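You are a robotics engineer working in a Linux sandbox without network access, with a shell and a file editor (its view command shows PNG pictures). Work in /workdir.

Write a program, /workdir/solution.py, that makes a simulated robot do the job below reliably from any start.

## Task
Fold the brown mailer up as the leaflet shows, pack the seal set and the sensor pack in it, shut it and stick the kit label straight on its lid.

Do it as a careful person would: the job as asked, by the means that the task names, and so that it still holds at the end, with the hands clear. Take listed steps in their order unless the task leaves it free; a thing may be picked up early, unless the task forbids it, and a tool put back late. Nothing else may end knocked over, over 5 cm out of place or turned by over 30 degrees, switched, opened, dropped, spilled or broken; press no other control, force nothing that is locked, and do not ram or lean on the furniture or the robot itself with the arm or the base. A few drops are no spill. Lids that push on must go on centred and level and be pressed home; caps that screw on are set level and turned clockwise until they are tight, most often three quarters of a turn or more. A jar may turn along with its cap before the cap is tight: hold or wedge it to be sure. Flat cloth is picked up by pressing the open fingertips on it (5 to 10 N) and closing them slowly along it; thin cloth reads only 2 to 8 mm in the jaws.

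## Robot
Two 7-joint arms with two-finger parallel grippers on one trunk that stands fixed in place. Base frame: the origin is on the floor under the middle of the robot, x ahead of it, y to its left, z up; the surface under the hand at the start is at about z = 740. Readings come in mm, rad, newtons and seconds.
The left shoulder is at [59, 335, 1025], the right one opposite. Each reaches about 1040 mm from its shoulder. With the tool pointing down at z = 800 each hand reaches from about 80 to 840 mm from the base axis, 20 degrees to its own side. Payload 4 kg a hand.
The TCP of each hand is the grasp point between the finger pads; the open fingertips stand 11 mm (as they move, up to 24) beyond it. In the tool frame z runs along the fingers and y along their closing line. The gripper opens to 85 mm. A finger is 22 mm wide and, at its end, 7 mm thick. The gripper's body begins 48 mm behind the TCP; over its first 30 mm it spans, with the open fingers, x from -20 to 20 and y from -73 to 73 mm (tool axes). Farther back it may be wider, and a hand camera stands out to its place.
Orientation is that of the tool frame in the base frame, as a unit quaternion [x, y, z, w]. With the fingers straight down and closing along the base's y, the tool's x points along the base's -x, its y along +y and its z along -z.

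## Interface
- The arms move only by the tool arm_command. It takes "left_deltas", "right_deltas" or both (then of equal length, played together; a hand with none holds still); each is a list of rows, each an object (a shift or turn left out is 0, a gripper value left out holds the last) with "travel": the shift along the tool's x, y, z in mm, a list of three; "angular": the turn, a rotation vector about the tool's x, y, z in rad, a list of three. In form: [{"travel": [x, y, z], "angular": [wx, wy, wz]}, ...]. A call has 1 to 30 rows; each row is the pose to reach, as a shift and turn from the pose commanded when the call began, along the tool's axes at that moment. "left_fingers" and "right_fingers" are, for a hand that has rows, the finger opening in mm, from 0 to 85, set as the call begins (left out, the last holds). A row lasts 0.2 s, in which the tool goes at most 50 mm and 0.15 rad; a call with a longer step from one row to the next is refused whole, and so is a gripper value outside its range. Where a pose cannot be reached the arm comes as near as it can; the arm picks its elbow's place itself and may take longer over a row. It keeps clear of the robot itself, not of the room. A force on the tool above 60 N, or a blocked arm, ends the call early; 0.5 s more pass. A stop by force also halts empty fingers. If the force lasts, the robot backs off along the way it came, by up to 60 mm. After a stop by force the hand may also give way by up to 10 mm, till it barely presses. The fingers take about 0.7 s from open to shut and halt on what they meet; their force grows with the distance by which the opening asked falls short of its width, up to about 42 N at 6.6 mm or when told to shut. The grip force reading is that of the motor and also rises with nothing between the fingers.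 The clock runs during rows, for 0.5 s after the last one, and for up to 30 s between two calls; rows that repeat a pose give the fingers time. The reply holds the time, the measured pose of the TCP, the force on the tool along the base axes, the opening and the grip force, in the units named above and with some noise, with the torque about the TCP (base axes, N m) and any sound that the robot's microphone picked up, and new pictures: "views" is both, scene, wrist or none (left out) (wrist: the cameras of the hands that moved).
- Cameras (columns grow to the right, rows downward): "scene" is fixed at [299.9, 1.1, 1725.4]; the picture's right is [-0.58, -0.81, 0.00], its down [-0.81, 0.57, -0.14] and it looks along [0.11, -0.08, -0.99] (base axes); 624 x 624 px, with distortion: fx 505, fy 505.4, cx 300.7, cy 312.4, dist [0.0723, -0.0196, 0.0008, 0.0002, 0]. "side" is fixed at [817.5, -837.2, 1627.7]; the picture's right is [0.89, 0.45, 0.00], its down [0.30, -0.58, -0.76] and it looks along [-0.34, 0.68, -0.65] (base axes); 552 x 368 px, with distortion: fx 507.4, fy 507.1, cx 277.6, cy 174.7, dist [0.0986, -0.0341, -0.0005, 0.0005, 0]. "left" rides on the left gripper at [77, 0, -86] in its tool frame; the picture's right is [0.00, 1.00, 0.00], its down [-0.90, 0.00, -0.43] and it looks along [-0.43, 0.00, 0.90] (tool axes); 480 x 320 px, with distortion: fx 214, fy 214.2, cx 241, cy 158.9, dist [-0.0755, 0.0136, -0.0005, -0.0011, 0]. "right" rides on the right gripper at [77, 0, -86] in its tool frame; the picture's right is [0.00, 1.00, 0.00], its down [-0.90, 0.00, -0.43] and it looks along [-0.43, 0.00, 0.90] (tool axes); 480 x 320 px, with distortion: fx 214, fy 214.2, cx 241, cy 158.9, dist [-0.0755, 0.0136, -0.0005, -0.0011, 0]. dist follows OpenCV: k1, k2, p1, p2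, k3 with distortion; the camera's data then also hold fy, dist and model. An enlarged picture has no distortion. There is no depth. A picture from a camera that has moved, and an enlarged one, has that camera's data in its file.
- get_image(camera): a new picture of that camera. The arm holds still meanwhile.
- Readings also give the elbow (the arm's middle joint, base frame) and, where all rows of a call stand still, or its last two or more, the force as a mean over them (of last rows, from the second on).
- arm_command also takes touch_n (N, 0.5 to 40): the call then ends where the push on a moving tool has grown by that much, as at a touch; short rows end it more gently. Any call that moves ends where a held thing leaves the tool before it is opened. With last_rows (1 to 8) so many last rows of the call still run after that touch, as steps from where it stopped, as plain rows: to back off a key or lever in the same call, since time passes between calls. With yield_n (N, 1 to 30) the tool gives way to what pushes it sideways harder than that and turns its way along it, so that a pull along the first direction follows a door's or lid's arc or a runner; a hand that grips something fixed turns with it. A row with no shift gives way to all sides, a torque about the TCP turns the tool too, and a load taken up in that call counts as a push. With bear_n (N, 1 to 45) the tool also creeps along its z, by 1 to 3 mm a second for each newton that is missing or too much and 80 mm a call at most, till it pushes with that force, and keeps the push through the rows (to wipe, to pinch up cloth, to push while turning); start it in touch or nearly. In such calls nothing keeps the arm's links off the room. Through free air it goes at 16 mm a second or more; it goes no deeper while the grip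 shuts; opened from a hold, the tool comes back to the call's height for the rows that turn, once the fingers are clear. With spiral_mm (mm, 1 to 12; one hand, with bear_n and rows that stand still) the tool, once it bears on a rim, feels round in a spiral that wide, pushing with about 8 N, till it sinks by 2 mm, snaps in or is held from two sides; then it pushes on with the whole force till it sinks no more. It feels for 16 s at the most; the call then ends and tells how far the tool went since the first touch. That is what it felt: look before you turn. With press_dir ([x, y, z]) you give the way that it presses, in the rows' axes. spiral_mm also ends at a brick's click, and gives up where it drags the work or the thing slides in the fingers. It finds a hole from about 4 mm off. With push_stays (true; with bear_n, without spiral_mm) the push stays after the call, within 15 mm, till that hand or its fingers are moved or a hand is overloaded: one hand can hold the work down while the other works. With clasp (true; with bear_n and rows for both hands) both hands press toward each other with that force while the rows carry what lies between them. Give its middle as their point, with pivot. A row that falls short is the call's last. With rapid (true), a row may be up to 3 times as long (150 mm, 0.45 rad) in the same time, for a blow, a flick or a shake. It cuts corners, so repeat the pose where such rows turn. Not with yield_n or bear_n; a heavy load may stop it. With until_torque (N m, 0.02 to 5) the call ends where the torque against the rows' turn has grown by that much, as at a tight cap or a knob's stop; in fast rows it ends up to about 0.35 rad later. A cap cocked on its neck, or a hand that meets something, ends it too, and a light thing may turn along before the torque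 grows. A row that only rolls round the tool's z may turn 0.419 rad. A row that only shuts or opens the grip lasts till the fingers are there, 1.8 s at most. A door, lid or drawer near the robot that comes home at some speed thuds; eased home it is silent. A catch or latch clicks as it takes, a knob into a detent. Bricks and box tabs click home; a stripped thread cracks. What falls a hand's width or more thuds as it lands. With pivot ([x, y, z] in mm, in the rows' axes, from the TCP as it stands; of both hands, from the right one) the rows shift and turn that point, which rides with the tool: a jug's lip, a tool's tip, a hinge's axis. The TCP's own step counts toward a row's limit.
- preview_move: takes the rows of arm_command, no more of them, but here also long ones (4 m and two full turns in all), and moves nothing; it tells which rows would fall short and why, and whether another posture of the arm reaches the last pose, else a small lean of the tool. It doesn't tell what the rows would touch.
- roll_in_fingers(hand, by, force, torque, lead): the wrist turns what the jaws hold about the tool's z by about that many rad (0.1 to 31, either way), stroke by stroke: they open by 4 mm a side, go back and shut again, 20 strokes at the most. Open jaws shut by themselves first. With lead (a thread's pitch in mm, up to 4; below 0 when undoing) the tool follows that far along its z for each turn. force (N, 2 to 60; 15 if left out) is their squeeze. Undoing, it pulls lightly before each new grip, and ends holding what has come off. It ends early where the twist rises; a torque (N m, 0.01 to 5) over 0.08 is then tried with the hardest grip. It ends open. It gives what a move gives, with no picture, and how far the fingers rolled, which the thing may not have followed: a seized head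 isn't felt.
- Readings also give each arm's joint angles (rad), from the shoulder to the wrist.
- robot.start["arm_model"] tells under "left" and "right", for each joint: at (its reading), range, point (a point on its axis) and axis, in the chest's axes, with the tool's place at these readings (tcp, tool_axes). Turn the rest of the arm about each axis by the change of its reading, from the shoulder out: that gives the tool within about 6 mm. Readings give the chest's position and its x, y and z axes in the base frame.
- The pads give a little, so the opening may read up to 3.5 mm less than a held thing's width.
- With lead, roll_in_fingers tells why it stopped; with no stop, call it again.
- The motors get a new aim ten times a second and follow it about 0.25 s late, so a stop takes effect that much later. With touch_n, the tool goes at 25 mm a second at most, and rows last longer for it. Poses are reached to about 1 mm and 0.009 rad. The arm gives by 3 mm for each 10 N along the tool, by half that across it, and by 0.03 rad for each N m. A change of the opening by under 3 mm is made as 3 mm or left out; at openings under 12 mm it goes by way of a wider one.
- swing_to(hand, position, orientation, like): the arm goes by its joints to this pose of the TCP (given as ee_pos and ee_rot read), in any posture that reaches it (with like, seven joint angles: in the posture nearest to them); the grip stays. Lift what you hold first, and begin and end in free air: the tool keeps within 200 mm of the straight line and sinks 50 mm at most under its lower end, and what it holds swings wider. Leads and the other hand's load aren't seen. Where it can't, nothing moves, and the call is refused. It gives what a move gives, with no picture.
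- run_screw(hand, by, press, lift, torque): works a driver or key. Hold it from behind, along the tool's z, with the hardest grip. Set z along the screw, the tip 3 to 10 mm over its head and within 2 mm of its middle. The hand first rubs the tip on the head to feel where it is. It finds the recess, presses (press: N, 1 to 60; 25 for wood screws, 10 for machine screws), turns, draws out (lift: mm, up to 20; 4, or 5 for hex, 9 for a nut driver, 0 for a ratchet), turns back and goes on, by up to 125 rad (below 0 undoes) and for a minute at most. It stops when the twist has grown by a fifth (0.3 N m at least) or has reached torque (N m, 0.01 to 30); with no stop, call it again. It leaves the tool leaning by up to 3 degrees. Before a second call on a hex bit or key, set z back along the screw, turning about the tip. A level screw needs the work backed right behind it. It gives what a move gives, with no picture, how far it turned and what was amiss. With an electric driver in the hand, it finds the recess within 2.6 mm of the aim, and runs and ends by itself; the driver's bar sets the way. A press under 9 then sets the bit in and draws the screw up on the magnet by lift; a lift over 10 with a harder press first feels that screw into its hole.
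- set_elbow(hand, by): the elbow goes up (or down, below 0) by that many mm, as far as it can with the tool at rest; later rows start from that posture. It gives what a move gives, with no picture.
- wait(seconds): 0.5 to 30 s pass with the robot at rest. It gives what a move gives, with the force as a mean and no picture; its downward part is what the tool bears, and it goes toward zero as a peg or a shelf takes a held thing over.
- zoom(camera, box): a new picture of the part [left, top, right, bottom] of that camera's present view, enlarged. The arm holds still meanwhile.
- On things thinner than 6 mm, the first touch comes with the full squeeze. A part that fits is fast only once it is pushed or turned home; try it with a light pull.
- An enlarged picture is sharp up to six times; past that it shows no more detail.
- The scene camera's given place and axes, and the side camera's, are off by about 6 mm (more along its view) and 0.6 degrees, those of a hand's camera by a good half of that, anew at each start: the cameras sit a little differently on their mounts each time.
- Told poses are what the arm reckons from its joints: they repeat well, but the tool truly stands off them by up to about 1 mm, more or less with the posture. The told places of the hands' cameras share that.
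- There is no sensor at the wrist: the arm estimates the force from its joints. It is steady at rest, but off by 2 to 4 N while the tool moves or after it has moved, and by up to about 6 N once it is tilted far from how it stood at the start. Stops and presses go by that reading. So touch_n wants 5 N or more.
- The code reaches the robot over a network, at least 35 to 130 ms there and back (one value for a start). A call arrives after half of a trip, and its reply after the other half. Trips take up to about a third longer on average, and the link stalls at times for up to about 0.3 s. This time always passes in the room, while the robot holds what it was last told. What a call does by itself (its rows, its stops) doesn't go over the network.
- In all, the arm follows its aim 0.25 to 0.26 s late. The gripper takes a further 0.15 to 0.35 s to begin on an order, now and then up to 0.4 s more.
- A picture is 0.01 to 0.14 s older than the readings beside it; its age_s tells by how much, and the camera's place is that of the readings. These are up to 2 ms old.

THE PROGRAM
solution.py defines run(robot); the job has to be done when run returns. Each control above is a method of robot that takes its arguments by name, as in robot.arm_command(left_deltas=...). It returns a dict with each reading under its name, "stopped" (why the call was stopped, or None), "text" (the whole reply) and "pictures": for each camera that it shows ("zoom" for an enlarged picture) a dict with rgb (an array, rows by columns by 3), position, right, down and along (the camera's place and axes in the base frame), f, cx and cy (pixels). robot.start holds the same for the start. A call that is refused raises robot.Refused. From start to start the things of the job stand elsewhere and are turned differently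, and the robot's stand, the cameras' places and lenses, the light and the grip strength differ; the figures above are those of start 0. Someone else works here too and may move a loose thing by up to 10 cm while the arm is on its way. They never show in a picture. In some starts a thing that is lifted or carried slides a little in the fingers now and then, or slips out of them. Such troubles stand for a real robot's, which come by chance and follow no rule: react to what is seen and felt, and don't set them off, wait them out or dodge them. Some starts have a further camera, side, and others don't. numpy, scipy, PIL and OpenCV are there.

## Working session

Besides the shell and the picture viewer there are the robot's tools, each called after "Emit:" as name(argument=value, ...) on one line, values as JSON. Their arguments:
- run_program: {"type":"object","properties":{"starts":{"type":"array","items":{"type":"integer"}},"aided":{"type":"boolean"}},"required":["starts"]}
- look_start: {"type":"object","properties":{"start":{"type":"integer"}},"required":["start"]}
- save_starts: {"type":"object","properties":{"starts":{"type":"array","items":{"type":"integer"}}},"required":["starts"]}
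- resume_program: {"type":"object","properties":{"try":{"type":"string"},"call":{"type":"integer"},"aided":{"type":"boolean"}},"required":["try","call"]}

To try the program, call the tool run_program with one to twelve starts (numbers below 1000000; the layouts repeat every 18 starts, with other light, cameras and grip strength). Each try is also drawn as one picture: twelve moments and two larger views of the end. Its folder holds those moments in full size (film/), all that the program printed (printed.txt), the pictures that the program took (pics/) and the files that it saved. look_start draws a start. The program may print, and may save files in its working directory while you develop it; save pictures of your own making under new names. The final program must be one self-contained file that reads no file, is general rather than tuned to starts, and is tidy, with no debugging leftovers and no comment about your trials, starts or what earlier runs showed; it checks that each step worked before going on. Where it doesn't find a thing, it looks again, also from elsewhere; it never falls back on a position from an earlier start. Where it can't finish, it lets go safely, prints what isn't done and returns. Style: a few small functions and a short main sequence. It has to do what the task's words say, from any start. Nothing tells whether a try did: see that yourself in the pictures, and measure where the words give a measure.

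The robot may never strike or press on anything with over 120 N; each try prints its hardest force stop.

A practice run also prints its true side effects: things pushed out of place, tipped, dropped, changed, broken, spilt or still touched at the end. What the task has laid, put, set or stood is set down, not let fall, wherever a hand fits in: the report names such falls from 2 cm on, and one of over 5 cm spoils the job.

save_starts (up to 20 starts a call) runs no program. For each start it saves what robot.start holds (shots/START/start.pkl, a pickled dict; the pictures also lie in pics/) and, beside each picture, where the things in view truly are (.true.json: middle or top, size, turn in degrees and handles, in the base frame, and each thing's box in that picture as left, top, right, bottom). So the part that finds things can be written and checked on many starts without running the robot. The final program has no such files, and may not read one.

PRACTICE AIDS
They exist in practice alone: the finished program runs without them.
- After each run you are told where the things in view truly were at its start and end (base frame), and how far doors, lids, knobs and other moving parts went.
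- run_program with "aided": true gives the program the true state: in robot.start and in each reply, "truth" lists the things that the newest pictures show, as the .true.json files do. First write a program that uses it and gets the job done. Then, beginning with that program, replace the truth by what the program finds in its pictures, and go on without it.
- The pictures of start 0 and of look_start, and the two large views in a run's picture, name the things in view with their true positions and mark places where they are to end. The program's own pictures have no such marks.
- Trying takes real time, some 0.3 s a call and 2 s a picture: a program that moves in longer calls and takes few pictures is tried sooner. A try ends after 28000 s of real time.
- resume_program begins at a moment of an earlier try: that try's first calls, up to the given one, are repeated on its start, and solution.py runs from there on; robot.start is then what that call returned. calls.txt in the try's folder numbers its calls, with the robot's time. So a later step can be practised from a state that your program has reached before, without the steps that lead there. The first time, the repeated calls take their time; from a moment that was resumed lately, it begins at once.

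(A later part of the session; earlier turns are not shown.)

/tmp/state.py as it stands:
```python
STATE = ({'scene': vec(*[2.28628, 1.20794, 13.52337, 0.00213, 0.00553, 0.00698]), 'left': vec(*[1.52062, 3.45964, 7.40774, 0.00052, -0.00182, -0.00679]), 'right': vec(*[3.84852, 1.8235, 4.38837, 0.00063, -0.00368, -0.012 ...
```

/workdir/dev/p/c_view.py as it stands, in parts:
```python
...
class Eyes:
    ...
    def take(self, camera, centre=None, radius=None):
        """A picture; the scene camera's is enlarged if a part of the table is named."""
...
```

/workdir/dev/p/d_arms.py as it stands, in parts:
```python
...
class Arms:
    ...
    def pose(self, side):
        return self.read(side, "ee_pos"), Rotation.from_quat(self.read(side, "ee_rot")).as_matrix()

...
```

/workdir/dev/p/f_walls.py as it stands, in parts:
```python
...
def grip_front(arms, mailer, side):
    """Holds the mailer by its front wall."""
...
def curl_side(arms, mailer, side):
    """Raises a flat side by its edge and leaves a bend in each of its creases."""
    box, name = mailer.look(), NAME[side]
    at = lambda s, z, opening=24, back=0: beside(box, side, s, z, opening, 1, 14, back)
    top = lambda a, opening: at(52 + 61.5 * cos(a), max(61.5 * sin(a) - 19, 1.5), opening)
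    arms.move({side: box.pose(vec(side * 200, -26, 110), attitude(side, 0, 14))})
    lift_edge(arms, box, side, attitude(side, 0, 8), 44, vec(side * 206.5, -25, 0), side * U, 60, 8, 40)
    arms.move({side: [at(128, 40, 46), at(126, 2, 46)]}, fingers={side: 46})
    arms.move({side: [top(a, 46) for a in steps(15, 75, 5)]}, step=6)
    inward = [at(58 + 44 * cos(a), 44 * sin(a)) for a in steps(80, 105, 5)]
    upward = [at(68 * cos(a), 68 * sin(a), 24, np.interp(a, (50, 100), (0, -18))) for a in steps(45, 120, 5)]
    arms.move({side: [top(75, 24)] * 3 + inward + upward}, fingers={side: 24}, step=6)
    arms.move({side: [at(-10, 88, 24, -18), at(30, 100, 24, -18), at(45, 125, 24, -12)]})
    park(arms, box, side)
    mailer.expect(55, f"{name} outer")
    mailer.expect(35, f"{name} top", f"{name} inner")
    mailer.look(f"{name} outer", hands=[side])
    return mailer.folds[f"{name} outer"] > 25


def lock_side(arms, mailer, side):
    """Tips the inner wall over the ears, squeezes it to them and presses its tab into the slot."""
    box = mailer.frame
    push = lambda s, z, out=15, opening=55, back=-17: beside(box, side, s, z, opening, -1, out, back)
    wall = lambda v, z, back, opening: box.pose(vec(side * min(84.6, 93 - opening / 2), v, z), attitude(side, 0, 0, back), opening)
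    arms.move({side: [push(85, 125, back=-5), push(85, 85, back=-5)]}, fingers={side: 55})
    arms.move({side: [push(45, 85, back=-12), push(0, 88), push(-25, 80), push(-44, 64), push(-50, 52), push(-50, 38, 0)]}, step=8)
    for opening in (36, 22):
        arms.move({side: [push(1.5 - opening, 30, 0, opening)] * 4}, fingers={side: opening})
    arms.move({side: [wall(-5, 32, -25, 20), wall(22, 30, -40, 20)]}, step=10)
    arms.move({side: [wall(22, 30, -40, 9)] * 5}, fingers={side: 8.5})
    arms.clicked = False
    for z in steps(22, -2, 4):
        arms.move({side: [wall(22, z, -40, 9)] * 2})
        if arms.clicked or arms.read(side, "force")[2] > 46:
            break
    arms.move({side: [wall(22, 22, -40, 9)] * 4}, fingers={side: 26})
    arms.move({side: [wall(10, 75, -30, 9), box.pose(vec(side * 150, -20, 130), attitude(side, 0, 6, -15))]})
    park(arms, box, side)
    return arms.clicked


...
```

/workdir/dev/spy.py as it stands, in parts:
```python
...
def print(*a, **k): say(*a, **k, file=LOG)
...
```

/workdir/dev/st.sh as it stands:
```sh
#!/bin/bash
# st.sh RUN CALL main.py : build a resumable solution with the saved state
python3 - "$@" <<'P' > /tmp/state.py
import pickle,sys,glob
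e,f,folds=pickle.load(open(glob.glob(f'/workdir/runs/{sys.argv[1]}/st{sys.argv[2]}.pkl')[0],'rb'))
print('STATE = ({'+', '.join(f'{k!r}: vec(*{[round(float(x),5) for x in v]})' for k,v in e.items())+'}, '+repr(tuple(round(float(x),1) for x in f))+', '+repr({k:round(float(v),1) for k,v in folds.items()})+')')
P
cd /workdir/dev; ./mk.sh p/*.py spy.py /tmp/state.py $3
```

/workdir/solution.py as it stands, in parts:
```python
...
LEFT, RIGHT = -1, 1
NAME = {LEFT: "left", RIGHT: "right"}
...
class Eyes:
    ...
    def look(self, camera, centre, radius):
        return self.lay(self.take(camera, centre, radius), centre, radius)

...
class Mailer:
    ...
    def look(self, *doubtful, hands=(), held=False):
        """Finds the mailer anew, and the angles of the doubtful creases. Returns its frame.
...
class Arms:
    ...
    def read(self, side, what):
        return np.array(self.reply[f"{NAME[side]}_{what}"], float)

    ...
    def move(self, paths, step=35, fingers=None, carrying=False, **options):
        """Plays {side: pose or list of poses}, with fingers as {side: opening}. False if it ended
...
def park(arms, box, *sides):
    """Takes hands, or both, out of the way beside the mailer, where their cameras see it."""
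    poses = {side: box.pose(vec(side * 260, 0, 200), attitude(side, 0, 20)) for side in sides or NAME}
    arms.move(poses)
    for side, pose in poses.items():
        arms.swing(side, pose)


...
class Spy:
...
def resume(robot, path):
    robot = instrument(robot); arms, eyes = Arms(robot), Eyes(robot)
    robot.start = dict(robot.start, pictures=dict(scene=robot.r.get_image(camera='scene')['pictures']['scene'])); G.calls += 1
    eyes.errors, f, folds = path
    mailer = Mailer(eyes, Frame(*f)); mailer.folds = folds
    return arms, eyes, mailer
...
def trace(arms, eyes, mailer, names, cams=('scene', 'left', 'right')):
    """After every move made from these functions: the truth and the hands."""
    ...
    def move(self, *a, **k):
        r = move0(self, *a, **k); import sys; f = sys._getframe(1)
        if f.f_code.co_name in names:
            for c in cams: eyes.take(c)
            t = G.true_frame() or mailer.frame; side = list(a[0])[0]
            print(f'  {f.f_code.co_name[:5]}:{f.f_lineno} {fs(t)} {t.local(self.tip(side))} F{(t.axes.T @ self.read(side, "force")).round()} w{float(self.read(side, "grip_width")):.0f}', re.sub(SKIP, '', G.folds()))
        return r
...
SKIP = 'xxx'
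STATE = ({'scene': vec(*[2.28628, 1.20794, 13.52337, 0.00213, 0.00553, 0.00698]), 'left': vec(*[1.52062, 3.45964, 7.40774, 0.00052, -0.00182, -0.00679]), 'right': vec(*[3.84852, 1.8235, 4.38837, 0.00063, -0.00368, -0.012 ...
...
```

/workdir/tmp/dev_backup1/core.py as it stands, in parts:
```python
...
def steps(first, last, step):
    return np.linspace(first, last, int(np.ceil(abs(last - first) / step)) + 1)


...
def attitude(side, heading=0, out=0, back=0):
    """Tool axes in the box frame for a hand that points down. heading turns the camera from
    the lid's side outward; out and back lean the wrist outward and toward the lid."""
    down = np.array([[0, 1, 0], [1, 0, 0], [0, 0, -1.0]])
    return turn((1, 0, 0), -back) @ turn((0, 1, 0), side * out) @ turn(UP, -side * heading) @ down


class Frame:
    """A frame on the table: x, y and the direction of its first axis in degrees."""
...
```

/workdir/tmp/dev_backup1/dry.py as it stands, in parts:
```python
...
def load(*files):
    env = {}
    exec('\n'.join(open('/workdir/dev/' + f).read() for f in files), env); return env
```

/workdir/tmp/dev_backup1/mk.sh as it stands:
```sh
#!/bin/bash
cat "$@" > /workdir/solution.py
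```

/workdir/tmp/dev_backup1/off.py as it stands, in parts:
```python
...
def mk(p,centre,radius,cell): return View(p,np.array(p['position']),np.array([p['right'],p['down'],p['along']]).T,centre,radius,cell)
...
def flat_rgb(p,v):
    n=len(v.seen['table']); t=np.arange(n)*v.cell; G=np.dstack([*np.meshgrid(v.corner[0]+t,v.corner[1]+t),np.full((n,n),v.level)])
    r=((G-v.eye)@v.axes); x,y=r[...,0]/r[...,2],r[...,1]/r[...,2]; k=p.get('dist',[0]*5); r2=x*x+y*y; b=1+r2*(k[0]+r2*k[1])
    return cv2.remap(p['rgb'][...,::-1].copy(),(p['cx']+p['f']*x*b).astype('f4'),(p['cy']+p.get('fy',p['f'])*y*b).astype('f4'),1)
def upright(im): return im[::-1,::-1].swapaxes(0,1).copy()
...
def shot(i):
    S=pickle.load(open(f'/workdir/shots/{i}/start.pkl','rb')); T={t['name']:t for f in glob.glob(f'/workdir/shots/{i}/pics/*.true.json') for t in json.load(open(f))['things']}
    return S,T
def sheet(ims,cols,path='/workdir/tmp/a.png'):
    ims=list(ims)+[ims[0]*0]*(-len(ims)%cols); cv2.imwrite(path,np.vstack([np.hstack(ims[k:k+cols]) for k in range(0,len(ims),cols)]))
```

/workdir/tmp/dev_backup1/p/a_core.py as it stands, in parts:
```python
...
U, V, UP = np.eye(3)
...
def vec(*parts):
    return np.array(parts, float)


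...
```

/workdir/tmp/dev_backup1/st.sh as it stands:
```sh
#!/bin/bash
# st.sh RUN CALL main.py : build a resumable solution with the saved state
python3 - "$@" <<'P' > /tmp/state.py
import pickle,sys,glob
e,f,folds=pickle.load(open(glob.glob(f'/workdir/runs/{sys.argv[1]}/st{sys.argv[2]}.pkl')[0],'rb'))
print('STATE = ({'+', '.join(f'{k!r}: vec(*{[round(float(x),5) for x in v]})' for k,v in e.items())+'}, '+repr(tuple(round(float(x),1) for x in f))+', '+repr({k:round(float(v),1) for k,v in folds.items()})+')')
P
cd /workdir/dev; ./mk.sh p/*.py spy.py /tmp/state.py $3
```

Emit:
resume_program(try="044_start0", call=75, aided=true)

```text
start 0: the program ran to its end; ended at 186 s after 32 calls; force stops 0; side effects: sk box left inner is still touched; picture: runs/047_start0/film.png
truly, at the start (base frame, mm): brown mailer middle [368.0, -28.0, 741.0], turned -108.0 degrees; seal set middle [571.0, 192.0, 748.0], turned -169.0 degrees; brown mailer inside top [371.0, -29.0, 743.0], turned -108.0 degrees; sensor pack middle [469.0, 273.0, 748.0], turned 141.0 degrees; kit label middle [508.0, -305.0, 815.0], turned -79.0 degrees; brown mailer right lid wing middle [488.0, -171.0, 741.0], turned to 0.0 degrees (shut 90.0, open 0.0); label dispenser middle [592.0, -289.0, 797.0], turned -79.0 degrees; brown mailer lid middle [518.0, -78.0, 741.0], turned to -0.0 degrees (shut 90.0, open 0.0); brown mailer tuck flap middle [589.0, -102.0, 741.0], turned to -0.0 degrees (shut 90.0, open 0.0); brown mailer right back ear middle [408.0, -155.0, 741.0], turned to 0.0 degrees (shut 90.0, open 0.0); brown mailer back wall middle [444.0, -53.0, 741.0], turned to -0.0 degrees (shut 90.0, open 0.0); brown mailer left inner wall middle [424.0, 142.0, 741.0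], turned to -0.0 degrees (shut 90.0, open 0.0); brown mailer left wall top middle [415.0, 113.0, 741.0], turned to -0.0 degrees (shut 90.0, open 0.0); brown mailer left lid wing middle [549.0, 14.0, 741.0], turned to 0.0 degrees (shut 90.0, open 0.0); brown mailer right outer wall middle [331.0, -139.0, 741.0], turned to -0.0 degrees (shut 90.0, open 0.0); brown mailer left outer wall middle [405.0, 83.0, 741.0], turned to -0.0 degrees (shut 90.0, open 0.0)
truly, at the end (base frame, mm): brown mailer middle [386.0, 33.0, 742.0], turned -91.0 degrees; seal set middle [550.0, 346.0, 748.0], turned -180.0 degrees; brown mailer inside top [390.0, 33.0, 743.0], turned -91.0 degrees; sensor pack middle [454.0, 334.0, 748.0], turned -180.0 degrees; kit label middle [508.0, -305.0, 815.0], turned -79.0 degrees; brown mailer left inner wall middle [389.0, 213.0, 741.0], turned to 0.9 degrees (shut 90.0, open 0.0); brown mailer left wall top middle [388.0, 182.0, 741.0], turned to -0.7 degrees (shut 90.0, open 0.0); brown mailer left outer wall middle [388.0, 150.0, 742.0], turned to -0.2 degrees (shut 90.0, open 0.0); brown mailer left front ear middle [319.0, 138.0, 766.0], turned to -34.0 degrees (shut 90.0, open 0.0); brown mailer left back ear middle [464.0, 139.0, 753.0], turned to 0.4 degrees (shut 90.0, open 0.0); brown mailer left lid wing middle [533.0, 128.0, 792.0], turned to 0.2 degrees (shut 90.0, open 0.0); brown mailer front wall middle [329.0, 34.0, 769.0], turned to 79.8 degrees (shut 90.0, open 0.0); brown mailer back wall middle [464.0, 32.0, 753.0], turned to 23.2 degrees (shut 90.0, open 0.0); brown mailer right lid wing middle [530.0, -67.0, 791.0], turned to 0.1 degrees (shut 90.0, open 0.0); brown mailer lid middle [532.0, 31.0, 791.0], turned to 9.8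 degrees (shut 90.0, open 0.0); label dispenser middle [592.0, -289.0, 797.0], turned -79.0 degrees
truly, parts that move: brown mailer right lid wing turns from 90 (shut) to 0 (open) degrees: 0 at the start, 0 to 0.1 on the way, 0.1 at the end; brown mailer lid turns from 90 (shut) to 0 (open) degrees: -0 at the start, -0.1 to 27.2 on the way, 9.8 at the end; brown mailer tuck flap turns from 90 (shut) to 0 (open) degrees: -0 at the start, -0 to 4.8 on the way, 1.1 at the end; brown mailer right back ear turns from 90 (shut) to 0 (open) degrees: 0 at the start, 0 to 0.3 on the way, 0.3 at the end; brown mailer back wall turns from 90 (shut) to 0 (open) degrees: -0 at the start, -1.3 to 69.7 on the way, 23.2 at the end; brown mailer left inner wall turns from 90 (shut) to 0 (open) degrees: -0 at the start, -0 to 1.2 on the way, 0.9 at the end; brown mailer left wall top turns from 90 (shut) to 0 (open) degrees: -0 at the start, -0.8 to 1.3 on the way, -0.7 at the end; brown mailer left lid wing turns from 90 (shut) to 0 (open) degrees: 0 at the start, 0 to 0.2 on the way, 0.2 at the end
```

```bash
cd /workdir/runs; cat 047*/log.txt | cut -c1-170
```

```text
 #6 t148 hold_down:669 (393,32,271) err[1.2 0.4 0.2] | F=80 lfe=-34
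  lift_:687 (392,33,-89) [-19.3 238.2   7.6] F[-1. -0.  2.] w60 lfe=-34
  lift_:688 (388,33,-90) [-18.9 227.9   3.2] F[ 2. 11. -1.] w61 lfe=-34
  lift_:693 (388,34,-90) [-19.   22.3 200.8] F[-1.  0.  1.] w60 F=80 lid=5 lfe=-34 rfe=-34
  lift_:694 (388,34,-90) [-19.5  54.7 252.8] F[ 1. -1.  1.] w60 F=80 lid=5 lfe=-34 rfe=-34
 #20 t169 lift_back:723 (389,32,270) err[ 1.   0.4 -0. ] back~2 | F=80 lid=5 lfe=-34
  lift_:687 (389,33,-90) [-18.6 238.9   6.2] F[-1.  0.  1.] w60 lid=5 lfe=-34
  lift_:688 (386,33,-91) [-18.7 227.5   3.2] F[-1.  9.  1.] w61 lid=4 lfe=-34
  lift_:693 (386,33,-91) [-19.4  21.4 200.8] F[-0.  0.  1.] w60 F=80 B=70 lid=27 tuck=5 lfe=-34
  lift_:694 (386,33,-91) [-19.7  53.9 253.3] F[-2.  0.  0.] w60 F=80 B=23 lid=10 lfe=-34
 #32 t186 lift_back:723 (386,32,269) err[1.3 0.7 0. ] back~30 | F=80 B=23 lid=10 lfe=-34
```

```bash
cd /workdir/dev; python3 - <<'E'
s=open('p/f_walls.py').read()
s=s.replace("box, name = mailer.look(), NAME[side]","box, name = mailer.look(held=True), NAME[side]")
s=s.replace("""mailer.look(f"{name} outer", hands=[side])""","""mailer.look(f"{name} outer", hands=[side], held=True)""")
s=s.replace("""        arms.move({side: [wall(22, z, -40, 9)] * 2})
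        if arms.clicked or arms.read(side, "force")[2] > 46:
""","""        if not arms.move({side: [wall(22, z, -40, 9)] * 2}) or arms.clicked or arms.read(side, "force")[2] > 46:
""")
open('p/f_walls.py','w').write(s)
E
cat > t2.py <<'E'
def run(robot):
    global SKIP; SKIP = r'\b(lid|r[fb]e|tuck)=\S+ ?'
    arms, eyes, mailer = resume(robot, STATE); park(arms, mailer.frame)
    grip_front(arms, mailer, RIGHT)
    trace(arms, eyes, mailer, ('lift_edge', 'curl_side', 'lock_side'), ['scene', 'left', 'right', 'side'])
    curl_side(arms, mailer, LEFT)
    lock_side(arms, mailer, LEFT)
E
./st.sh 044_start0 183 t2.py; grep -n "def curl_side" -A45 ../solution.py | grep arms.move | cut -c1-110
```

```text
832-    arms.move({side: box.pose(vec(side * 200, -26, 110), attitude(side, 0, 14))})
834-    arms.move({side: [at(128, 40, 46), at(126, 2, 46)]}, fingers={side: 46})
835-    arms.move({side: [top(a, 46) for a in steps(15, 75, 5)]}, step=6)
838-    arms.move({side: [top(75, 24)] * 3 + inward + upward}, fingers={side: 24}, step=6)
839-    arms.move({side: [at(-10, 88, 24, -18), at(30, 100, 24, -18), at(45, 125, 24, -12)]})
852-    arms.move({side: [push(85, 125, back=-5), push(85, 85, back=-5)]}, fingers={side: 55})
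853-    arms.move({side: [push(45, 85, back=-12), push(0, 88), push(-25, 80), push(-44, 64), push(-50, 52), pu
855-        arms.move({side: [push(1.5 - opening, 30, 0, opening)] * 4}, fingers={side: opening})
856-    arms.move({side: [wall(-5, 32, -25, 20), wall(22, 30, -40, 20)]}, step=10)
857-    arms.move({side: [wall(22, 30, -40, 9)] * 5}, fingers={side: 8.5})
860-        if not arms.move({side: [wall(22, z, -40, 9)] * 2}) or arms.clicked or arms.read(side, "force")[2]
862-    arms.move({side: [wall(22, 22, -40, 9)] * 4}, fingers={side: 26})
863-    arms.move({side: [wall(10, 75, -30, 9), box.pose(vec(side * 150, -20, 130), attitude(side, 0, 6, -15))
```

Emit:
resume_program(try="044_start0", call=183, aided=true)

```text
start 0: the program ran to its end; ended at 429 s after 138 calls; force stops 0; side effects: sk box front is still touched; picture: runs/048_start0/film.png
truly, at the start (base frame, mm): brown mailer middle [368.0, -28.0, 741.0], turned -108.0 degrees; seal set middle [571.0, 192.0, 748.0], turned -169.0 degrees; brown mailer inside top [371.0, -29.0, 743.0], turned -108.0 degrees; sensor pack middle [469.0, 273.0, 748.0], turned 141.0 degrees; kit label middle [508.0, -305.0, 815.0], turned -79.0 degrees; brown mailer right lid wing middle [488.0, -171.0, 741.0], turned to 0.0 degrees (shut 90.0, open 0.0); label dispenser middle [592.0, -289.0, 797.0], turned -79.0 degrees; brown mailer lid middle [518.0, -78.0, 741.0], turned to -0.0 degrees (shut 90.0, open 0.0); brown mailer tuck flap middle [589.0, -102.0, 741.0], turned to -0.0 degrees (shut 90.0, open 0.0); brown mailer right back ear middle [408.0, -155.0, 741.0], turned to 0.0 degrees (shut 90.0, open 0.0); brown mailer back wall middle [444.0, -53.0, 741.0], turned to -0.0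 degrees (shut 90.0, open 0.0); brown mailer left inner wall middle [424.0, 142.0, 741.0], turned to -0.0 degrees (shut 90.0, open 0.0); brown mailer left wall top middle [415.0, 113.0, 741.0], turned to -0.0 degrees (shut 90.0, open 0.0); brown mailer left lid wing middle [549.0, 14.0, 741.0], turned to 0.0 degrees (shut 90.0, open 0.0); brown mailer right outer wall middle [331.0, -139.0, 741.0], turned to -0.0 degrees (shut 90.0, open 0.0); brown mailer left outer wall middle [405.0, 83.0, 741.0], turned to -0.0 degrees (shut 90.0, open 0.0)
truly, at the end (base frame, mm): brown mailer middle [420.0, 34.0, 742.0], turned -90.0 degrees; seal set middle [550.0, 346.0, 748.0], turned -180.0 degrees; brown mailer inside top [424.0, 34.0, 743.0], turned -90.0 degrees; sensor pack middle [454.0, 334.0, 748.0], turned -180.0 degrees; kit label middle [508.0, -305.0, 815.0], turned -79.0 degrees; brown mailer front wall middle [369.0, 34.0, 770.0], turned to 89.4 degrees (shut 90.0, open 0.0); brown mailer right front ear middle [391.0, -52.0, 769.0], turned to 87.5 degrees (shut 90.0, open 0.0); brown mailer right back ear middle [455.0, -52.0, 772.0], turned to 86.1 degrees (shut 90.0, open 0.0); brown mailer right outer wall middle [420.0, -83.0, 742.0], turned to 0.3 degrees (shut 90.0, open 0.0); brown mailer back wall middle [477.0, 34.0, 770.0], turned to 79.5 degrees (shut 90.0, open 0.0); brown mailer right wall top middle [420.0, -115.0, 742.0], turned to -0.5 degrees (shut 90.0, open 0.0); brown mailer left front ear middle [391.0, 120.0, 769.0], turned to 87.7 degrees (shut 90.0, open 0.0); brown mailer lid middle [483.0, 34.0, 847.0], turned to 9.5 degrees (shut 90.0, open 0.0); brown mailer right lid wing middle [483.0, -63.0, 848.0], turned to 0.2 degrees (shut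 90.0, open 0.0); brown mailer left inner wall middle [420.0, 132.0, 803.0], turned to 68.0 degrees (shut 90.0, open 0.0); brown mailer right inner wall middle [421.0, -146.0, 742.0], turned to 0.5 degrees (shut 90.0, open 0.0)
truly, parts that move: brown mailer right lid wing turns from 90 (shut) to 0 (open) degrees: 0 at the start, 0 to 1.4 on the way, 0.2 at the end; brown mailer lid turns from 90 (shut) to 0 (open) degrees: -0 at the start, -0 to 24.4 on the way, 9.5 at the end; brown mailer tuck flap turns from 90 (shut) to 0 (open) degrees: -0 at the start, -0 to 4.9 on the way, 1.2 at the end; brown mailer right back ear turns from 90 (shut) to 0 (open) degrees: 0 at the start, -33.2 to 169.8 on the way, 86.1 at the end; brown mailer back wall turns from 90 (shut) to 0 (open) degrees: -0 at the start, -0.9 to 151.4 on the way, 79.5 at the end; brown mailer left inner wall turns from 90 (shut) to 0 (open) degrees: -0 at the start, -21.2 to 118 on the way, 68 at the end; brown mailer left wall top turns from 90 (shut) to 0 (open) degrees: -0 at the start, -0.8 to 80 on the way, 40.4 at the end; brown mailer left lid wing turns from 90 (shut) to 0 (open) degrees: 0 at the start, 0 to 1.3 on the way, 1.2 at the end
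```

```bash
cd /workdir/runs; cat 048*/log.txt | cut -c1-170
```

```text
 #6 t359 grip_front:808 (419,33,270) err[0.6 0.4 0.1] | F=81 B=81 lid=10 lfe=81 rfe=88 rbe=86
 #10 t365 curl_side:829 (420,34,270) err[0.8 0.5 0.1] | F=90 B=79 lid=10 lfe=81 rfe=88 lbe=85 rbe=86
  curl_:832 (420,35,-90) [-198.3  -27.5  110.1] F[-2. -0.  2.] w0 F=90 B=79 lfe=81 
  lift_:687 (420,35,-90) [-193.2  -25.7    6.9] F[-1.  1.  2.] w44 F=90 B=79 lfe=81 lbe=85 
  lift_:688 (420,32,-90) [-183.5  -25.1    3.3] F[-10.   0.   6.] w45 F=90 B=78 lfe=81 lbe=85 
  lift_:693 (420,31,-90) [-171.4  -25.    37.7] F[-10.   0.   6.] w45 F=90 B=78 lfe=81 lbe=85 lT=15 lI=25
  lift_:694 (420,35,-90) [-191.1  -25.9   70.1] F[-0.  0.  1.] w44 F=90 B=78 lfe=81 lI=8
  curl_:834 (420,35,-90) [-191.   -19.1    8.8] F[-1. -2.  1.] w47 F=90 B=78 lfe=81 lbe=85 lI=8
  curl_:835 (421,33,-90) [-135.   -19.9   47.1] F[-4. -1.  1.] w45 F=90 B=78 lfe=81 lbe=85 lO=14 lT=18 lI=43
  curl_:838 (421,31,-91) [-46.3 -20.3  76.6] F[-6. -8. 32.] w30 F=90 lfe=109 lbe=100 lO=91 lT=80 lI=-21
   !#51 curl_side:839 stopped in row 4 (left hand): left
  curl_:839 (420,33,-90) [-122.1  -19.   129.3] F[-2. -0.  1.] w24 F=90 B=79 lfe=88 lO=46 lT=40 lI=4
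 #60 t394 curl_side:843 (420,32,270) err[0.5 0.2 0. ] left outer~31 | F=90 B=79 lid=10 lfe=88 rfe=88 lbe=85 rbe=86
  lock_:852 (420,33,-90) [-198.8  -17.6   79. ] F[-2. -1.  1.] w55 F=90 B=78 lfe=88 lO=46 lT=40 lI=4
  lock_:853 (420,34,-90) [-63.8 -17.9  40. ] F[-2.  0.  2.] w55 F=90 B=78 lfe=89 lbe=91 lO=88 lT=74 lI=45
  lock_:855 (420,33,-90) [-71.5 -17.7  31.3] F[-4.  2.  1.] w37 F=90 B=78 lfe=89 lbe=93 lO=90 lT=70 lI=69
  lock_:855 (420,33,-90) [-79.2 -17.8  31.7] F[-3.  1.  0.] w22 F=90 B=78 lfe=89 lbe=91 lO=89 lT=67 lI=90
   !#81 lock_side:856 stopped in row 4 (left hand): left
  lock_:856 (421,35,-90) [-79.7  21.6  30.5] F[-0.  0. -2.] w21 F=89 B=79 lfe=89 lbe=89 lO=89 lT=63 lI=99
  lock_:857 (420,33,-90) [-85.3  21.8  30.1] F[-4.  0. -2.] w9 F=90 B=79 lfe=90 lbe=90 lO=90 lT=62 lI=118
  lock_:860 (420,33,-90) [-85.6  22.5  28.4] F[-5. -4. 13.] w9 F=90 B=80 lfe=90 lbe=90 lO=90 lT=62 lI=118
  lock_:860 (420,33,-90) [-85.4  22.9  24.9] F[-4. -2. 13.] w9 F=90 B=80 lfe=90 lbe=90 lO=90 lT=62 lI=117
  lock_:860 (420,33,-90) [-85.4  23.   21.1] F[-5. -0. 13.] w9 F=90 B=80 lfe=90 lbe=90 lO=90 lT=63 lI=117
  lock_:860 (420,33,-90) [-85.5  23.3  17. ] F[-4. -1. 13.] w10 F=90 B=80 lfe=90 lbe=90 lO=90 lT=64 lI=116
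  lock_:860 (420,33,-90) [-85.3  23.2  14.6] F[-4. -0. 18.] w10 F=90 B=81 lfe=90 lbe=90 lO=90 lT=64 lI=116
  lock_:860 (420,33,-90) [-85.2  23.2  13.9] F[-5. -1. 26.] w10 F=90 B=81 lfe=90 lbe=90 lO=90 lT=67 lI=113
  lock_:860 (420,33,-90) [-85.3  23.1  12.8] F[-5. -2. 35.] w10 F=90 B=81 lfe=90 lbe=90 lO=90 lT=71 lI=109
  lock_:862 (420,35,-90) [-82.4  22.2  22.7] F[ 1.  0. -1.] w26 F=89 B=81 lfe=89 lbe=89 lO=89 lT=60 lI=105
  lock_:863 (420,34,-90) [-148.8  -19.6  130.9] F[0. 1. 0.] w26 F=89 B=80 lfe=88 lT=40 lI=68
```

```bash
cd /workdir/runs; wc -l 048*/calls.txt; grep -n "arm_command" 048*/calls.txt | tail -14 | tr '\n' ';'; ls 048*; tail -12 048*/joints.txt | cut -c1-110
```

```text
321 048_start0/calls.txt
259:259 405.8 s arm_command;264:264 407.1 s arm_command;265:265 408.2 s arm_command;270:270 410.5 s arm_command;275:275 411.7 s arm_command;280:280 412.9 s arm_command;285:285 414.1 s arm_command;290:290 415.3 s arm_command;295:295 416.5 s arm_command;300:300 417.7 s arm_command;305:305 418.9 s arm_command;310:310 421.3 s arm_command;315:315 423.4 s arm_command;320:320 425.1 s arm_command;calls.txt
film
film.png
joints.txt
log.txt
pics
printed.txt
solution.py
st10.pkl
st6.pkl
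st60.pkl
87 lock_side:857 l [427. 118. 789.] 1.12 0.74 0.29 2.45 -0.69 -0.57 -0.26 F[ 0.  4. -2.] w9 | r [368. -10. 792
92 lock_side:860 l [427. 118. 787.] 1.12 0.75 0.29 2.46 -0.69 -0.60 -0.27 F[-4.  5. 13.] w9 | r [368. -10. 793
97 lock_side:860 l [428. 118. 783.] 1.11 0.76 0.28 2.46 -0.68 -0.62 -0.29 F[-2.  4. 13.] w9 | r [368. -10. 793
102 lock_side:860 l [428. 118. 780.] 1.11 0.78 0.27 2.45 -0.68 -0.63 -0.30 F[-0.  5. 13.] w9 | r [368. -10. 79
107 lock_side:860 l [428. 118. 776.] 1.10 0.79 0.26 2.45 -0.67 -0.64 -0.31 F[-1.  4. 13.] w10 | r [368. -10. 7
112 lock_side:860 l [428. 118. 773.] 1.10 0.80 0.26 2.45 -0.66 -0.65 -0.32 F[-0.  4. 18.] w10 | r [368. -10. 7
117 lock_side:860 l [428. 118. 772.] 1.09 0.80 0.26 2.45 -0.66 -0.65 -0.32 F[-1.  5. 26.] w10 | r [368. -10. 7
122 lock_side:860 l [428. 118. 772.] 1.09 0.80 0.25 2.45 -0.66 -0.64 -0.32 F[-2.  5. 35.] w10 | r [368. -10. 7
127 lock_side:862 l [427. 117. 781.] 1.10 0.76 0.27 2.45 -0.67 -0.60 -0.28 F[ 0. -0. -1.] w26 | r [368.  -8. 7
132 lock_side:863 l [395. 185. 894.] 1.17 0.26 0.92 2.29 -0.55 0.46 0.19 F[ 1. -0.  0.] w26 | r [368.  -8. 792
137 park:472 l [421. 301. 962.] 0.51 0.35 0.94 1.93 -0.63 1.24 0.71 F[1. 1. 0.] w26 | r [369.  -8. 792.] 0.46 
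138 park:474 l [421. 301. 963.] -0.34 0.27 -0.15 1.90 -0.35 1.07 0.37 F[0. 2. 1.] w26 | r [368.  -8. 793.] 0.4
```

```bash
cd /workdir/dev; cat > t2.py <<'E'
def run(robot):
    global SKIP; SKIP = r'\b(lid|r[fb]e|tuck)=\S+ ?'
    arms, eyes, mailer = resume(robot, STATE)
    trace(arms, eyes, mailer, ('run',), ['scene', 'left', 'right', 'side'])
    for k in range(6):
        p, r = arms.aim[LEFT]
        if not arms.move({LEFT: [(p - 2.5 * UP, r)] * 2}) or arms.clicked: break
    eyes.take('side'); robot.zoom(camera='side', box=[150, 80, 400, 260])
E
./st.sh 048_start0 60 t2.py
```

```text
(no output)
```

Emit:
resume_program(try="048_start0", call=305, aided=true)

```text
start 0: the program ran to its end; ended at 422 s after 13 calls; force stops 0; side effects: sk box front is still touched; sk box left side is still touched; sk box left roll is still touched; sk box left inner is still touched; picture: runs/049_start0/film.png
truly, at the start (base frame, mm): brown mailer middle [368.0, -28.0, 741.0], turned -108.0 degrees; seal set middle [571.0, 192.0, 748.0], turned -169.0 degrees; brown mailer inside top [371.0, -29.0, 743.0], turned -108.0 degrees; sensor pack middle [469.0, 273.0, 748.0], turned 141.0 degrees; kit label middle [508.0, -305.0, 815.0], turned -79.0 degrees; brown mailer right lid wing middle [488.0, -171.0, 741.0], turned to 0.0 degrees (shut 90.0, open 0.0); label dispenser middle [592.0, -289.0, 797.0], turned -79.0 degrees; brown mailer lid middle [518.0, -78.0, 741.0], turned to -0.0 degrees (shut 90.0, open 0.0); brown mailer tuck flap middle [589.0, -102.0, 741.0], turned to -0.0 degrees (shut 90.0, open 0.0); brown mailer right back ear middle [408.0, -155.0, 741.0], turned to 0.0 degrees (shut 90.0, open 0.0); brown mailer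 back wall middle [444.0, -53.0, 741.0], turned to -0.0 degrees (shut 90.0, open 0.0); brown mailer left inner wall middle [424.0, 142.0, 741.0], turned to -0.0 degrees (shut 90.0, open 0.0); brown mailer left wall top middle [415.0, 113.0, 741.0], turned to -0.0 degrees (shut 90.0, open 0.0); brown mailer left lid wing middle [549.0, 14.0, 741.0], turned to 0.0 degrees (shut 90.0, open 0.0); brown mailer right outer wall middle [331.0, -139.0, 741.0], turned to -0.0 degrees (shut 90.0, open 0.0); brown mailer left outer wall middle [405.0, 83.0, 741.0], turned to -0.0 degrees (shut 90.0, open 0.0)
truly, at the end (base frame, mm): brown mailer middle [420.0, 33.0, 742.0], turned -90.0 degrees; seal set middle [550.0, 346.0, 748.0], turned -180.0 degrees; brown mailer inside top [424.0, 33.0, 743.0], turned -90.0 degrees; sensor pack middle [454.0, 334.0, 748.0], turned -180.0 degrees; kit label middle [508.0, -305.0, 815.0], turned -79.0 degrees; brown mailer left inner wall middle [421.0, 115.0, 772.0], turned to 98.5 degrees (shut 90.0, open 0.0); brown mailer left outer wall middle [421.0, 121.0, 770.0], turned to 89.9 degrees (shut 90.0, open 0.0); brown mailer left back ear middle [454.0, 118.0, 771.0], turned to 89.5 degrees (shut 90.0, open 0.0); brown mailer left wall top middle [421.0, 118.0, 799.0], turned to 81.9 degrees (shut 90.0, open 0.0); brown mailer left front ear middle [392.0, 118.0, 769.0], turned to 89.5 degrees (shut 90.0, open 0.0); brown mailer front wall middle [369.0, 33.0, 770.0], turned to 89.5 degrees (shut 90.0, open 0.0); brown mailer right front ear middle [391.0, -53.0, 770.0], turned to 87.5 degrees (shut 90.0, open 0.0); brown mailer left lid wing middle [478.0, 131.0, 848.0], turned to 1.2 degrees (shut 90.0, open 0.0); brown mailer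 back wall middle [476.0, 33.0, 770.0], turned to 82.2 degrees (shut 90.0, open 0.0); brown mailer right back ear middle [453.0, -54.0, 772.0], turned to 86.1 degrees (shut 90.0, open 0.0); brown mailer right outer wall middle [420.0, -84.0, 743.0], turned to 0.3 degrees (shut 90.0, open 0.0)
truly, parts that move: brown mailer right lid wing turns from 90 (shut) to 0 (open) degrees: 0 at the start, 0 to 0.2 on the way, 0.2 at the end; brown mailer lid turns from 90 (shut) to 0 (open) degrees: -0 at the start, -0 to 9.7 on the way, 9.7 at the end; brown mailer tuck flap turns from 90 (shut) to 0 (open) degrees: -0 at the start, -0 to 1.2 on the way, 1.2 at the end; brown mailer right back ear turns from 90 (shut) to 0 (open) degrees: 0 at the start, 0 to 86.3 on the way, 86.1 at the end; brown mailer back wall turns from 90 (shut) to 0 (open) degrees: -0 at the start, -0 to 82.2 on the way, 82.2 at the end; brown mailer left inner wall turns from 90 (shut) to 0 (open) degrees: -0 at the start, -21.2 to 118 on the way, 98.5 at the end; brown mailer left wall top turns from 90 (shut) to 0 (open) degrees: -0 at the start, -0 to 81.9 on the way, 81.9 at the end; brown mailer left lid wing turns from 90 (shut) to 0 (open) degrees: 0 at the start, 0 to 1.3 on the way, 1.2 at the end
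```

```bash
cd /workdir/runs; cat 049*/log.txt | cut -c1-170; ls 049*/pics | tail -5
```

```text
  run:974 (420,33,-90) [-85.2  22.9  12.3] F[-6. -3. 38.] w10 F=90 B=82 lfe=90 lbe=90 lO=90 lT=75 lI=105
   !#7 run:974 heard: click
  run:974 (420,33,-90) [-85.4  23.   11.2] F[-7. -4. 44.] w10 F=90 B=82 lfe=90 lbe=90 lO=90 lT=81 lI=99
357_side.png
358_side.json
358_side.png
359_zoom.json
359_zoom.png
```

```bash
cd /workdir; ls runs/037_start15 runs/037_start15/film | head -40; ls tmp | head -50; python3 - <<'E'
import json,glob
for f in glob.glob('/workdir/shots/0/pics/*scene.true.json'):
    d=json.load(open(f)); print([k for k in d if k!='things'])
    for t in d['things']:
        if t['name'] in('kit label','brown mailer lid','label dispenser'): print(t)
    for k in d:
        if k!='things': print(k,d[k])
E
```

```text
runs/037_start15:
calls.txt
film
film.png
pics
printed.txt
s00.jpg
solution.py

runs/037_start15/film:
00_448s.png
01_448s.png
02_454s.png
03_454s.png
04_454s.png
05_454s.png
06_480s.png
07_480s.png
08_480s.png
09_480s.png
10_493s.png
11_493s.png
a.png
cams.py
dev_backup1
geo.py
hue.py
o.png
o.txt
rect.png
rect.py
sheet.png
sheet0.png
sheet1.png
sheet2.png
steps.png
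tab.py
top.png
top.py
top2.py
v1.py
v2.py
v3.py
v4.py
v5.py
v6.py
['time_s']
{'name': 'kit label', 'centre': [508.0, -305.0, 815.0], 'size': [52.0, 72.0, 0.0], 'yaw': -79.0, 'tilt': 0, 'foot_top_z': [815.0, 816.0], 'box': [346, 177, 389, 219]}
{'name': 'label dispenser', 'centre': [592.0, -289.0, 797.0], 'size': [84.0, 164.0, 114.0], 'yaw': -79.0, 'tilt': 0, 'foot_top_z': [740.0, 854.0], 'box': [332, 136, 376, 211]}
{'name': 'brown mailer lid', 'centre': [518.0, -78.0, 741.0], 'moves': 'turns', 'axis': [-0.32, -0.95, 0.0], 'pivot': [471.0, -62.0, 741.0], 'now': -0.0, 'shut_open': [90.0, 0.0], 'box': [220, 235, 310, 306]}
time_s 0.0
```

```bash
cd /workdir; python3 - <<'E'
import cv2,numpy as np
a=cv2.imread('runs/037_start15/s00.jpg'); b=cv2.imread('runs/037_start15/film.png'); print(a.shape,b.shape)
import glob
for f in ('tmp/rect.png','tmp/steps.png'): print(f,cv2.imread(f).shape)
s=cv2.imread('tmp/steps.png'); k=1100/s.shape[1]; s=cv2.resize(s,None,fx=k,fy=k,interpolation=cv2.INTER_AREA)
a=cv2.resize(a,(400,400)); pad=np.zeros((400,1100,3),np.uint8); pad[:,:400]=a
cv2.imwrite('tmp/a.png',np.vstack([s,pad]))
E
```

```text
(624, 624, 3) (1000, 1280, 3)
tmp/rect.png (1230, 1380, 3)
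tmp/steps.png (960, 1920, 3)
```

View /workdir/tmp/a.png

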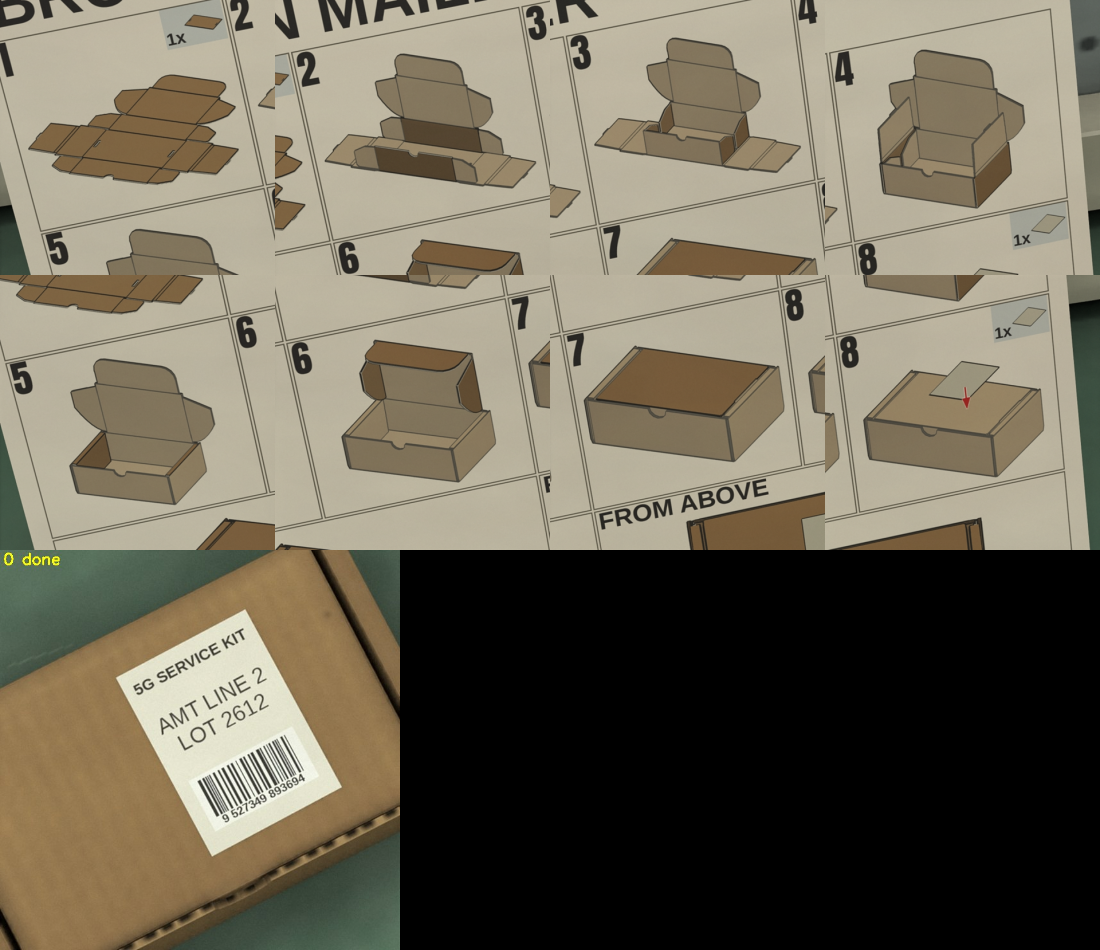

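```bash
cd /workdir; python3 - <<'E'
import cv2
s=cv2.imread('tmp/rect.png'); cv2.imwrite('tmp/a.png',cv2.resize(s,None,fx=.5,fy=.5,interpolation=cv2.INTER_AREA))
E
```

```text
(no output)
```

View /workdir/start0/pics/000_side.png

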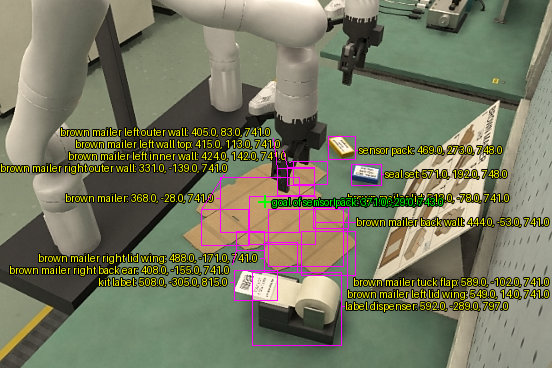

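```bash
cd /workdir; python3 - <<'E'
import cv2,glob
s=cv2.imread(glob.glob('shots/0/pics/*scene.png')[0])[130:260,130:260]; cv2.imwrite('tmp/a.png',cv2.resize(s,None,fx=4,fy=4,interpolation=cv2.INTER_CUBIC))
E
```

```text
(no output)
```

View /workdir/tmp/a.png

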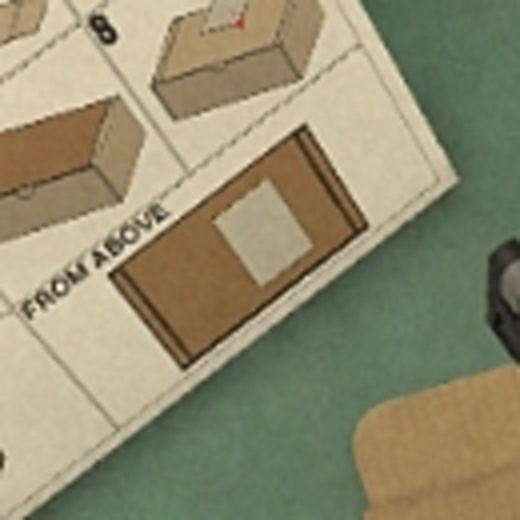

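```bash
cd /workdir; cat > tmp/q.py <<'E'
exec(open('/workdir/dev/off.py').read())
ims=[]
for i in range(18):
    S,T=shot(i); p=S['pictures']['scene']; v=mk(p,vec(800,0,790),450,1.5); im=flat_rgb(p,v)
    c=cv2.morphologyEx(np.uint8(v.seen['card']>0.5),cv2.MORPH_CLOSE,np.ones((3,3)))
    w=cv2.blur(v.seen['white'],(151,151)); n,lab,st,ce=cv2.connectedComponentsWithStats(c)
    ok=[k for k in range(1,n) if st[k,4]>300 and w[int(ce[k][1]),int(ce[k][0])]>0.2 and st[k,4]<9000]
    if not ok: ims.append(np.zeros((200,200,3),np.uint8)); continue
    k=min(ok,key=lambda k:ce[k][0]+ce[k][1]); ims.append(upright(cv2.resize(cv2.getRectSubPix(im,(150,150),tuple(ce[k])),(200,200),interpolation=cv2.INTER_CUBIC)))
sheet(ims,6)
E
python3 tmp/q.py
```

```text
(no output)
```

View /workdir/tmp/a.png

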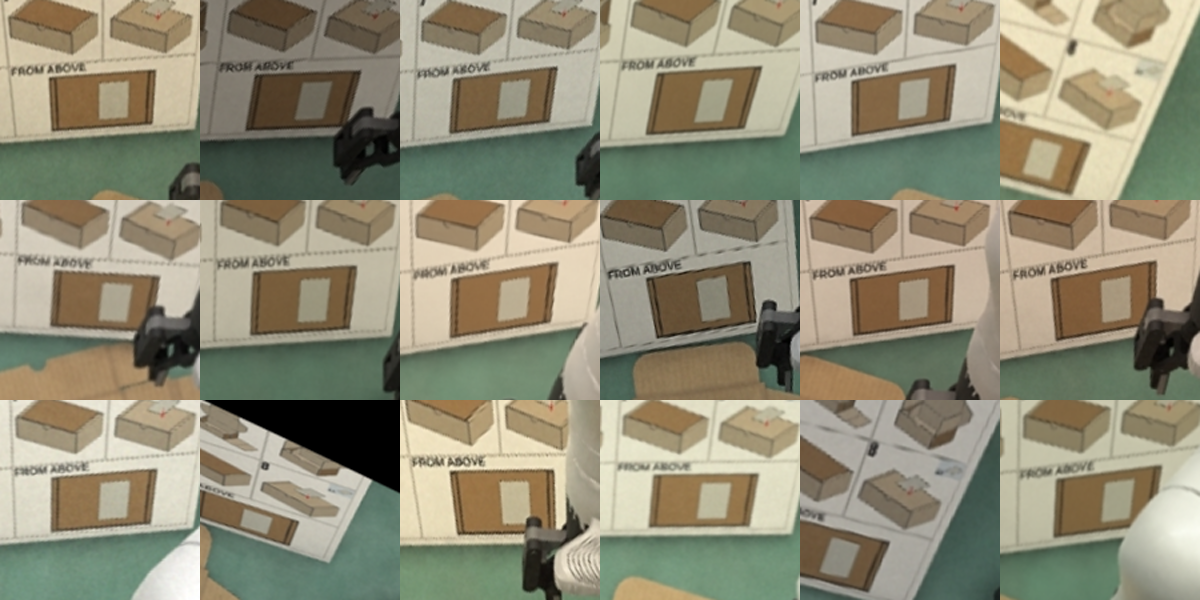

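```bash
cd /workdir; cat > tmp/q.py <<'E'
exec(open('/workdir/dev/off.py').read())
for i in range(18):
    S,T=shot(i); t=T.get('kit label') or shot(i+18)[1].get('kit label')
    if not t: print(i,None); continue
    f=Frame(*t['centre'][:2],t['yaw']); out=[]
    for u in (14,80):
        p,r=f.pose(vec(u,-23,75),attitude(RIGHT,0,82)); w=p-310*r[:,2]; out+= [w[:2].round(), round(np.linalg.norm(w-(59,-335,1025)))]
    print(i,t['centre'],t['yaw'],*out)
E
python3 tmp/q.py
```

```text
0 [508.0, -305.0, 815.0] -79.0 [ 551. -648.] 606 [ 564. -713.] 651
1 [368.0, -289.0, 815.0] -98.0 [ 297. -627.] 411 [ 288. -693.] 455
2 [519.0, -386.0, 815.0] -95.0 [ 466. -728.] 589 [ 460. -793.] 631
3 [465.0, -415.0, 815.0] -127.0 [ 239. -677.] 419 [ 199. -729.] 449
4 [569.0, -243.0, 815.0] -120.0 [ 377. -530.] 407 [ 344. -587.] 414
5 [550.0, -387.0, 815.0] -72.0 [ 635. -722.] 713 [ 655. -785.] 765
6 [507.0, -370.0, 815.0] -59.0 [ 665. -678.] 715 [ 699. -734.] 772
7 [497.0, -364.0, 815.0] -69.0 [ 599. -694.] 669 [ 623. -756.] 722
8 [525.0, -258.0, 815.0] -95.0 [ 472. -600.] 517 [ 466. -665.] 549
9 [617.0, -364.0, 815.0] -115.0 [ 450. -667.] 539 [ 422. -727.] 559
10 [459.0, -290.0, 815.0] -112.0 [ 308. -601.] 400 [ 284. -662.] 429
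11 [615.0, -271.0, 815.0] -104.0 [ 509. -600.] 547 [ 493. -664.] 569
12 [505.0, -324.0, 815.0] -120.0 [ 313. -611.] 409 [ 280. -668.] 432
13 [416.0, -305.0, 815.0] -76.0 [ 477. -645.] 546 [ 493. -709.] 596
14 [499.0, -378.0, 815.0] -72.0 [ 584. -713.] 667 [ 604. -776.] 720
15 [580.0, -322.0, 815.0] -102.0 [ 486. -655.] 558 [ 472. -719.] 587
16 [566.0, -307.0, 815.0] -87.0 [ 561. -653.] 616 [ 565. -719.] 655
17 [390.0, -220.0, 815.0] -72.0 [ 475. -555.] 498 [ 495. -618.] 545
```

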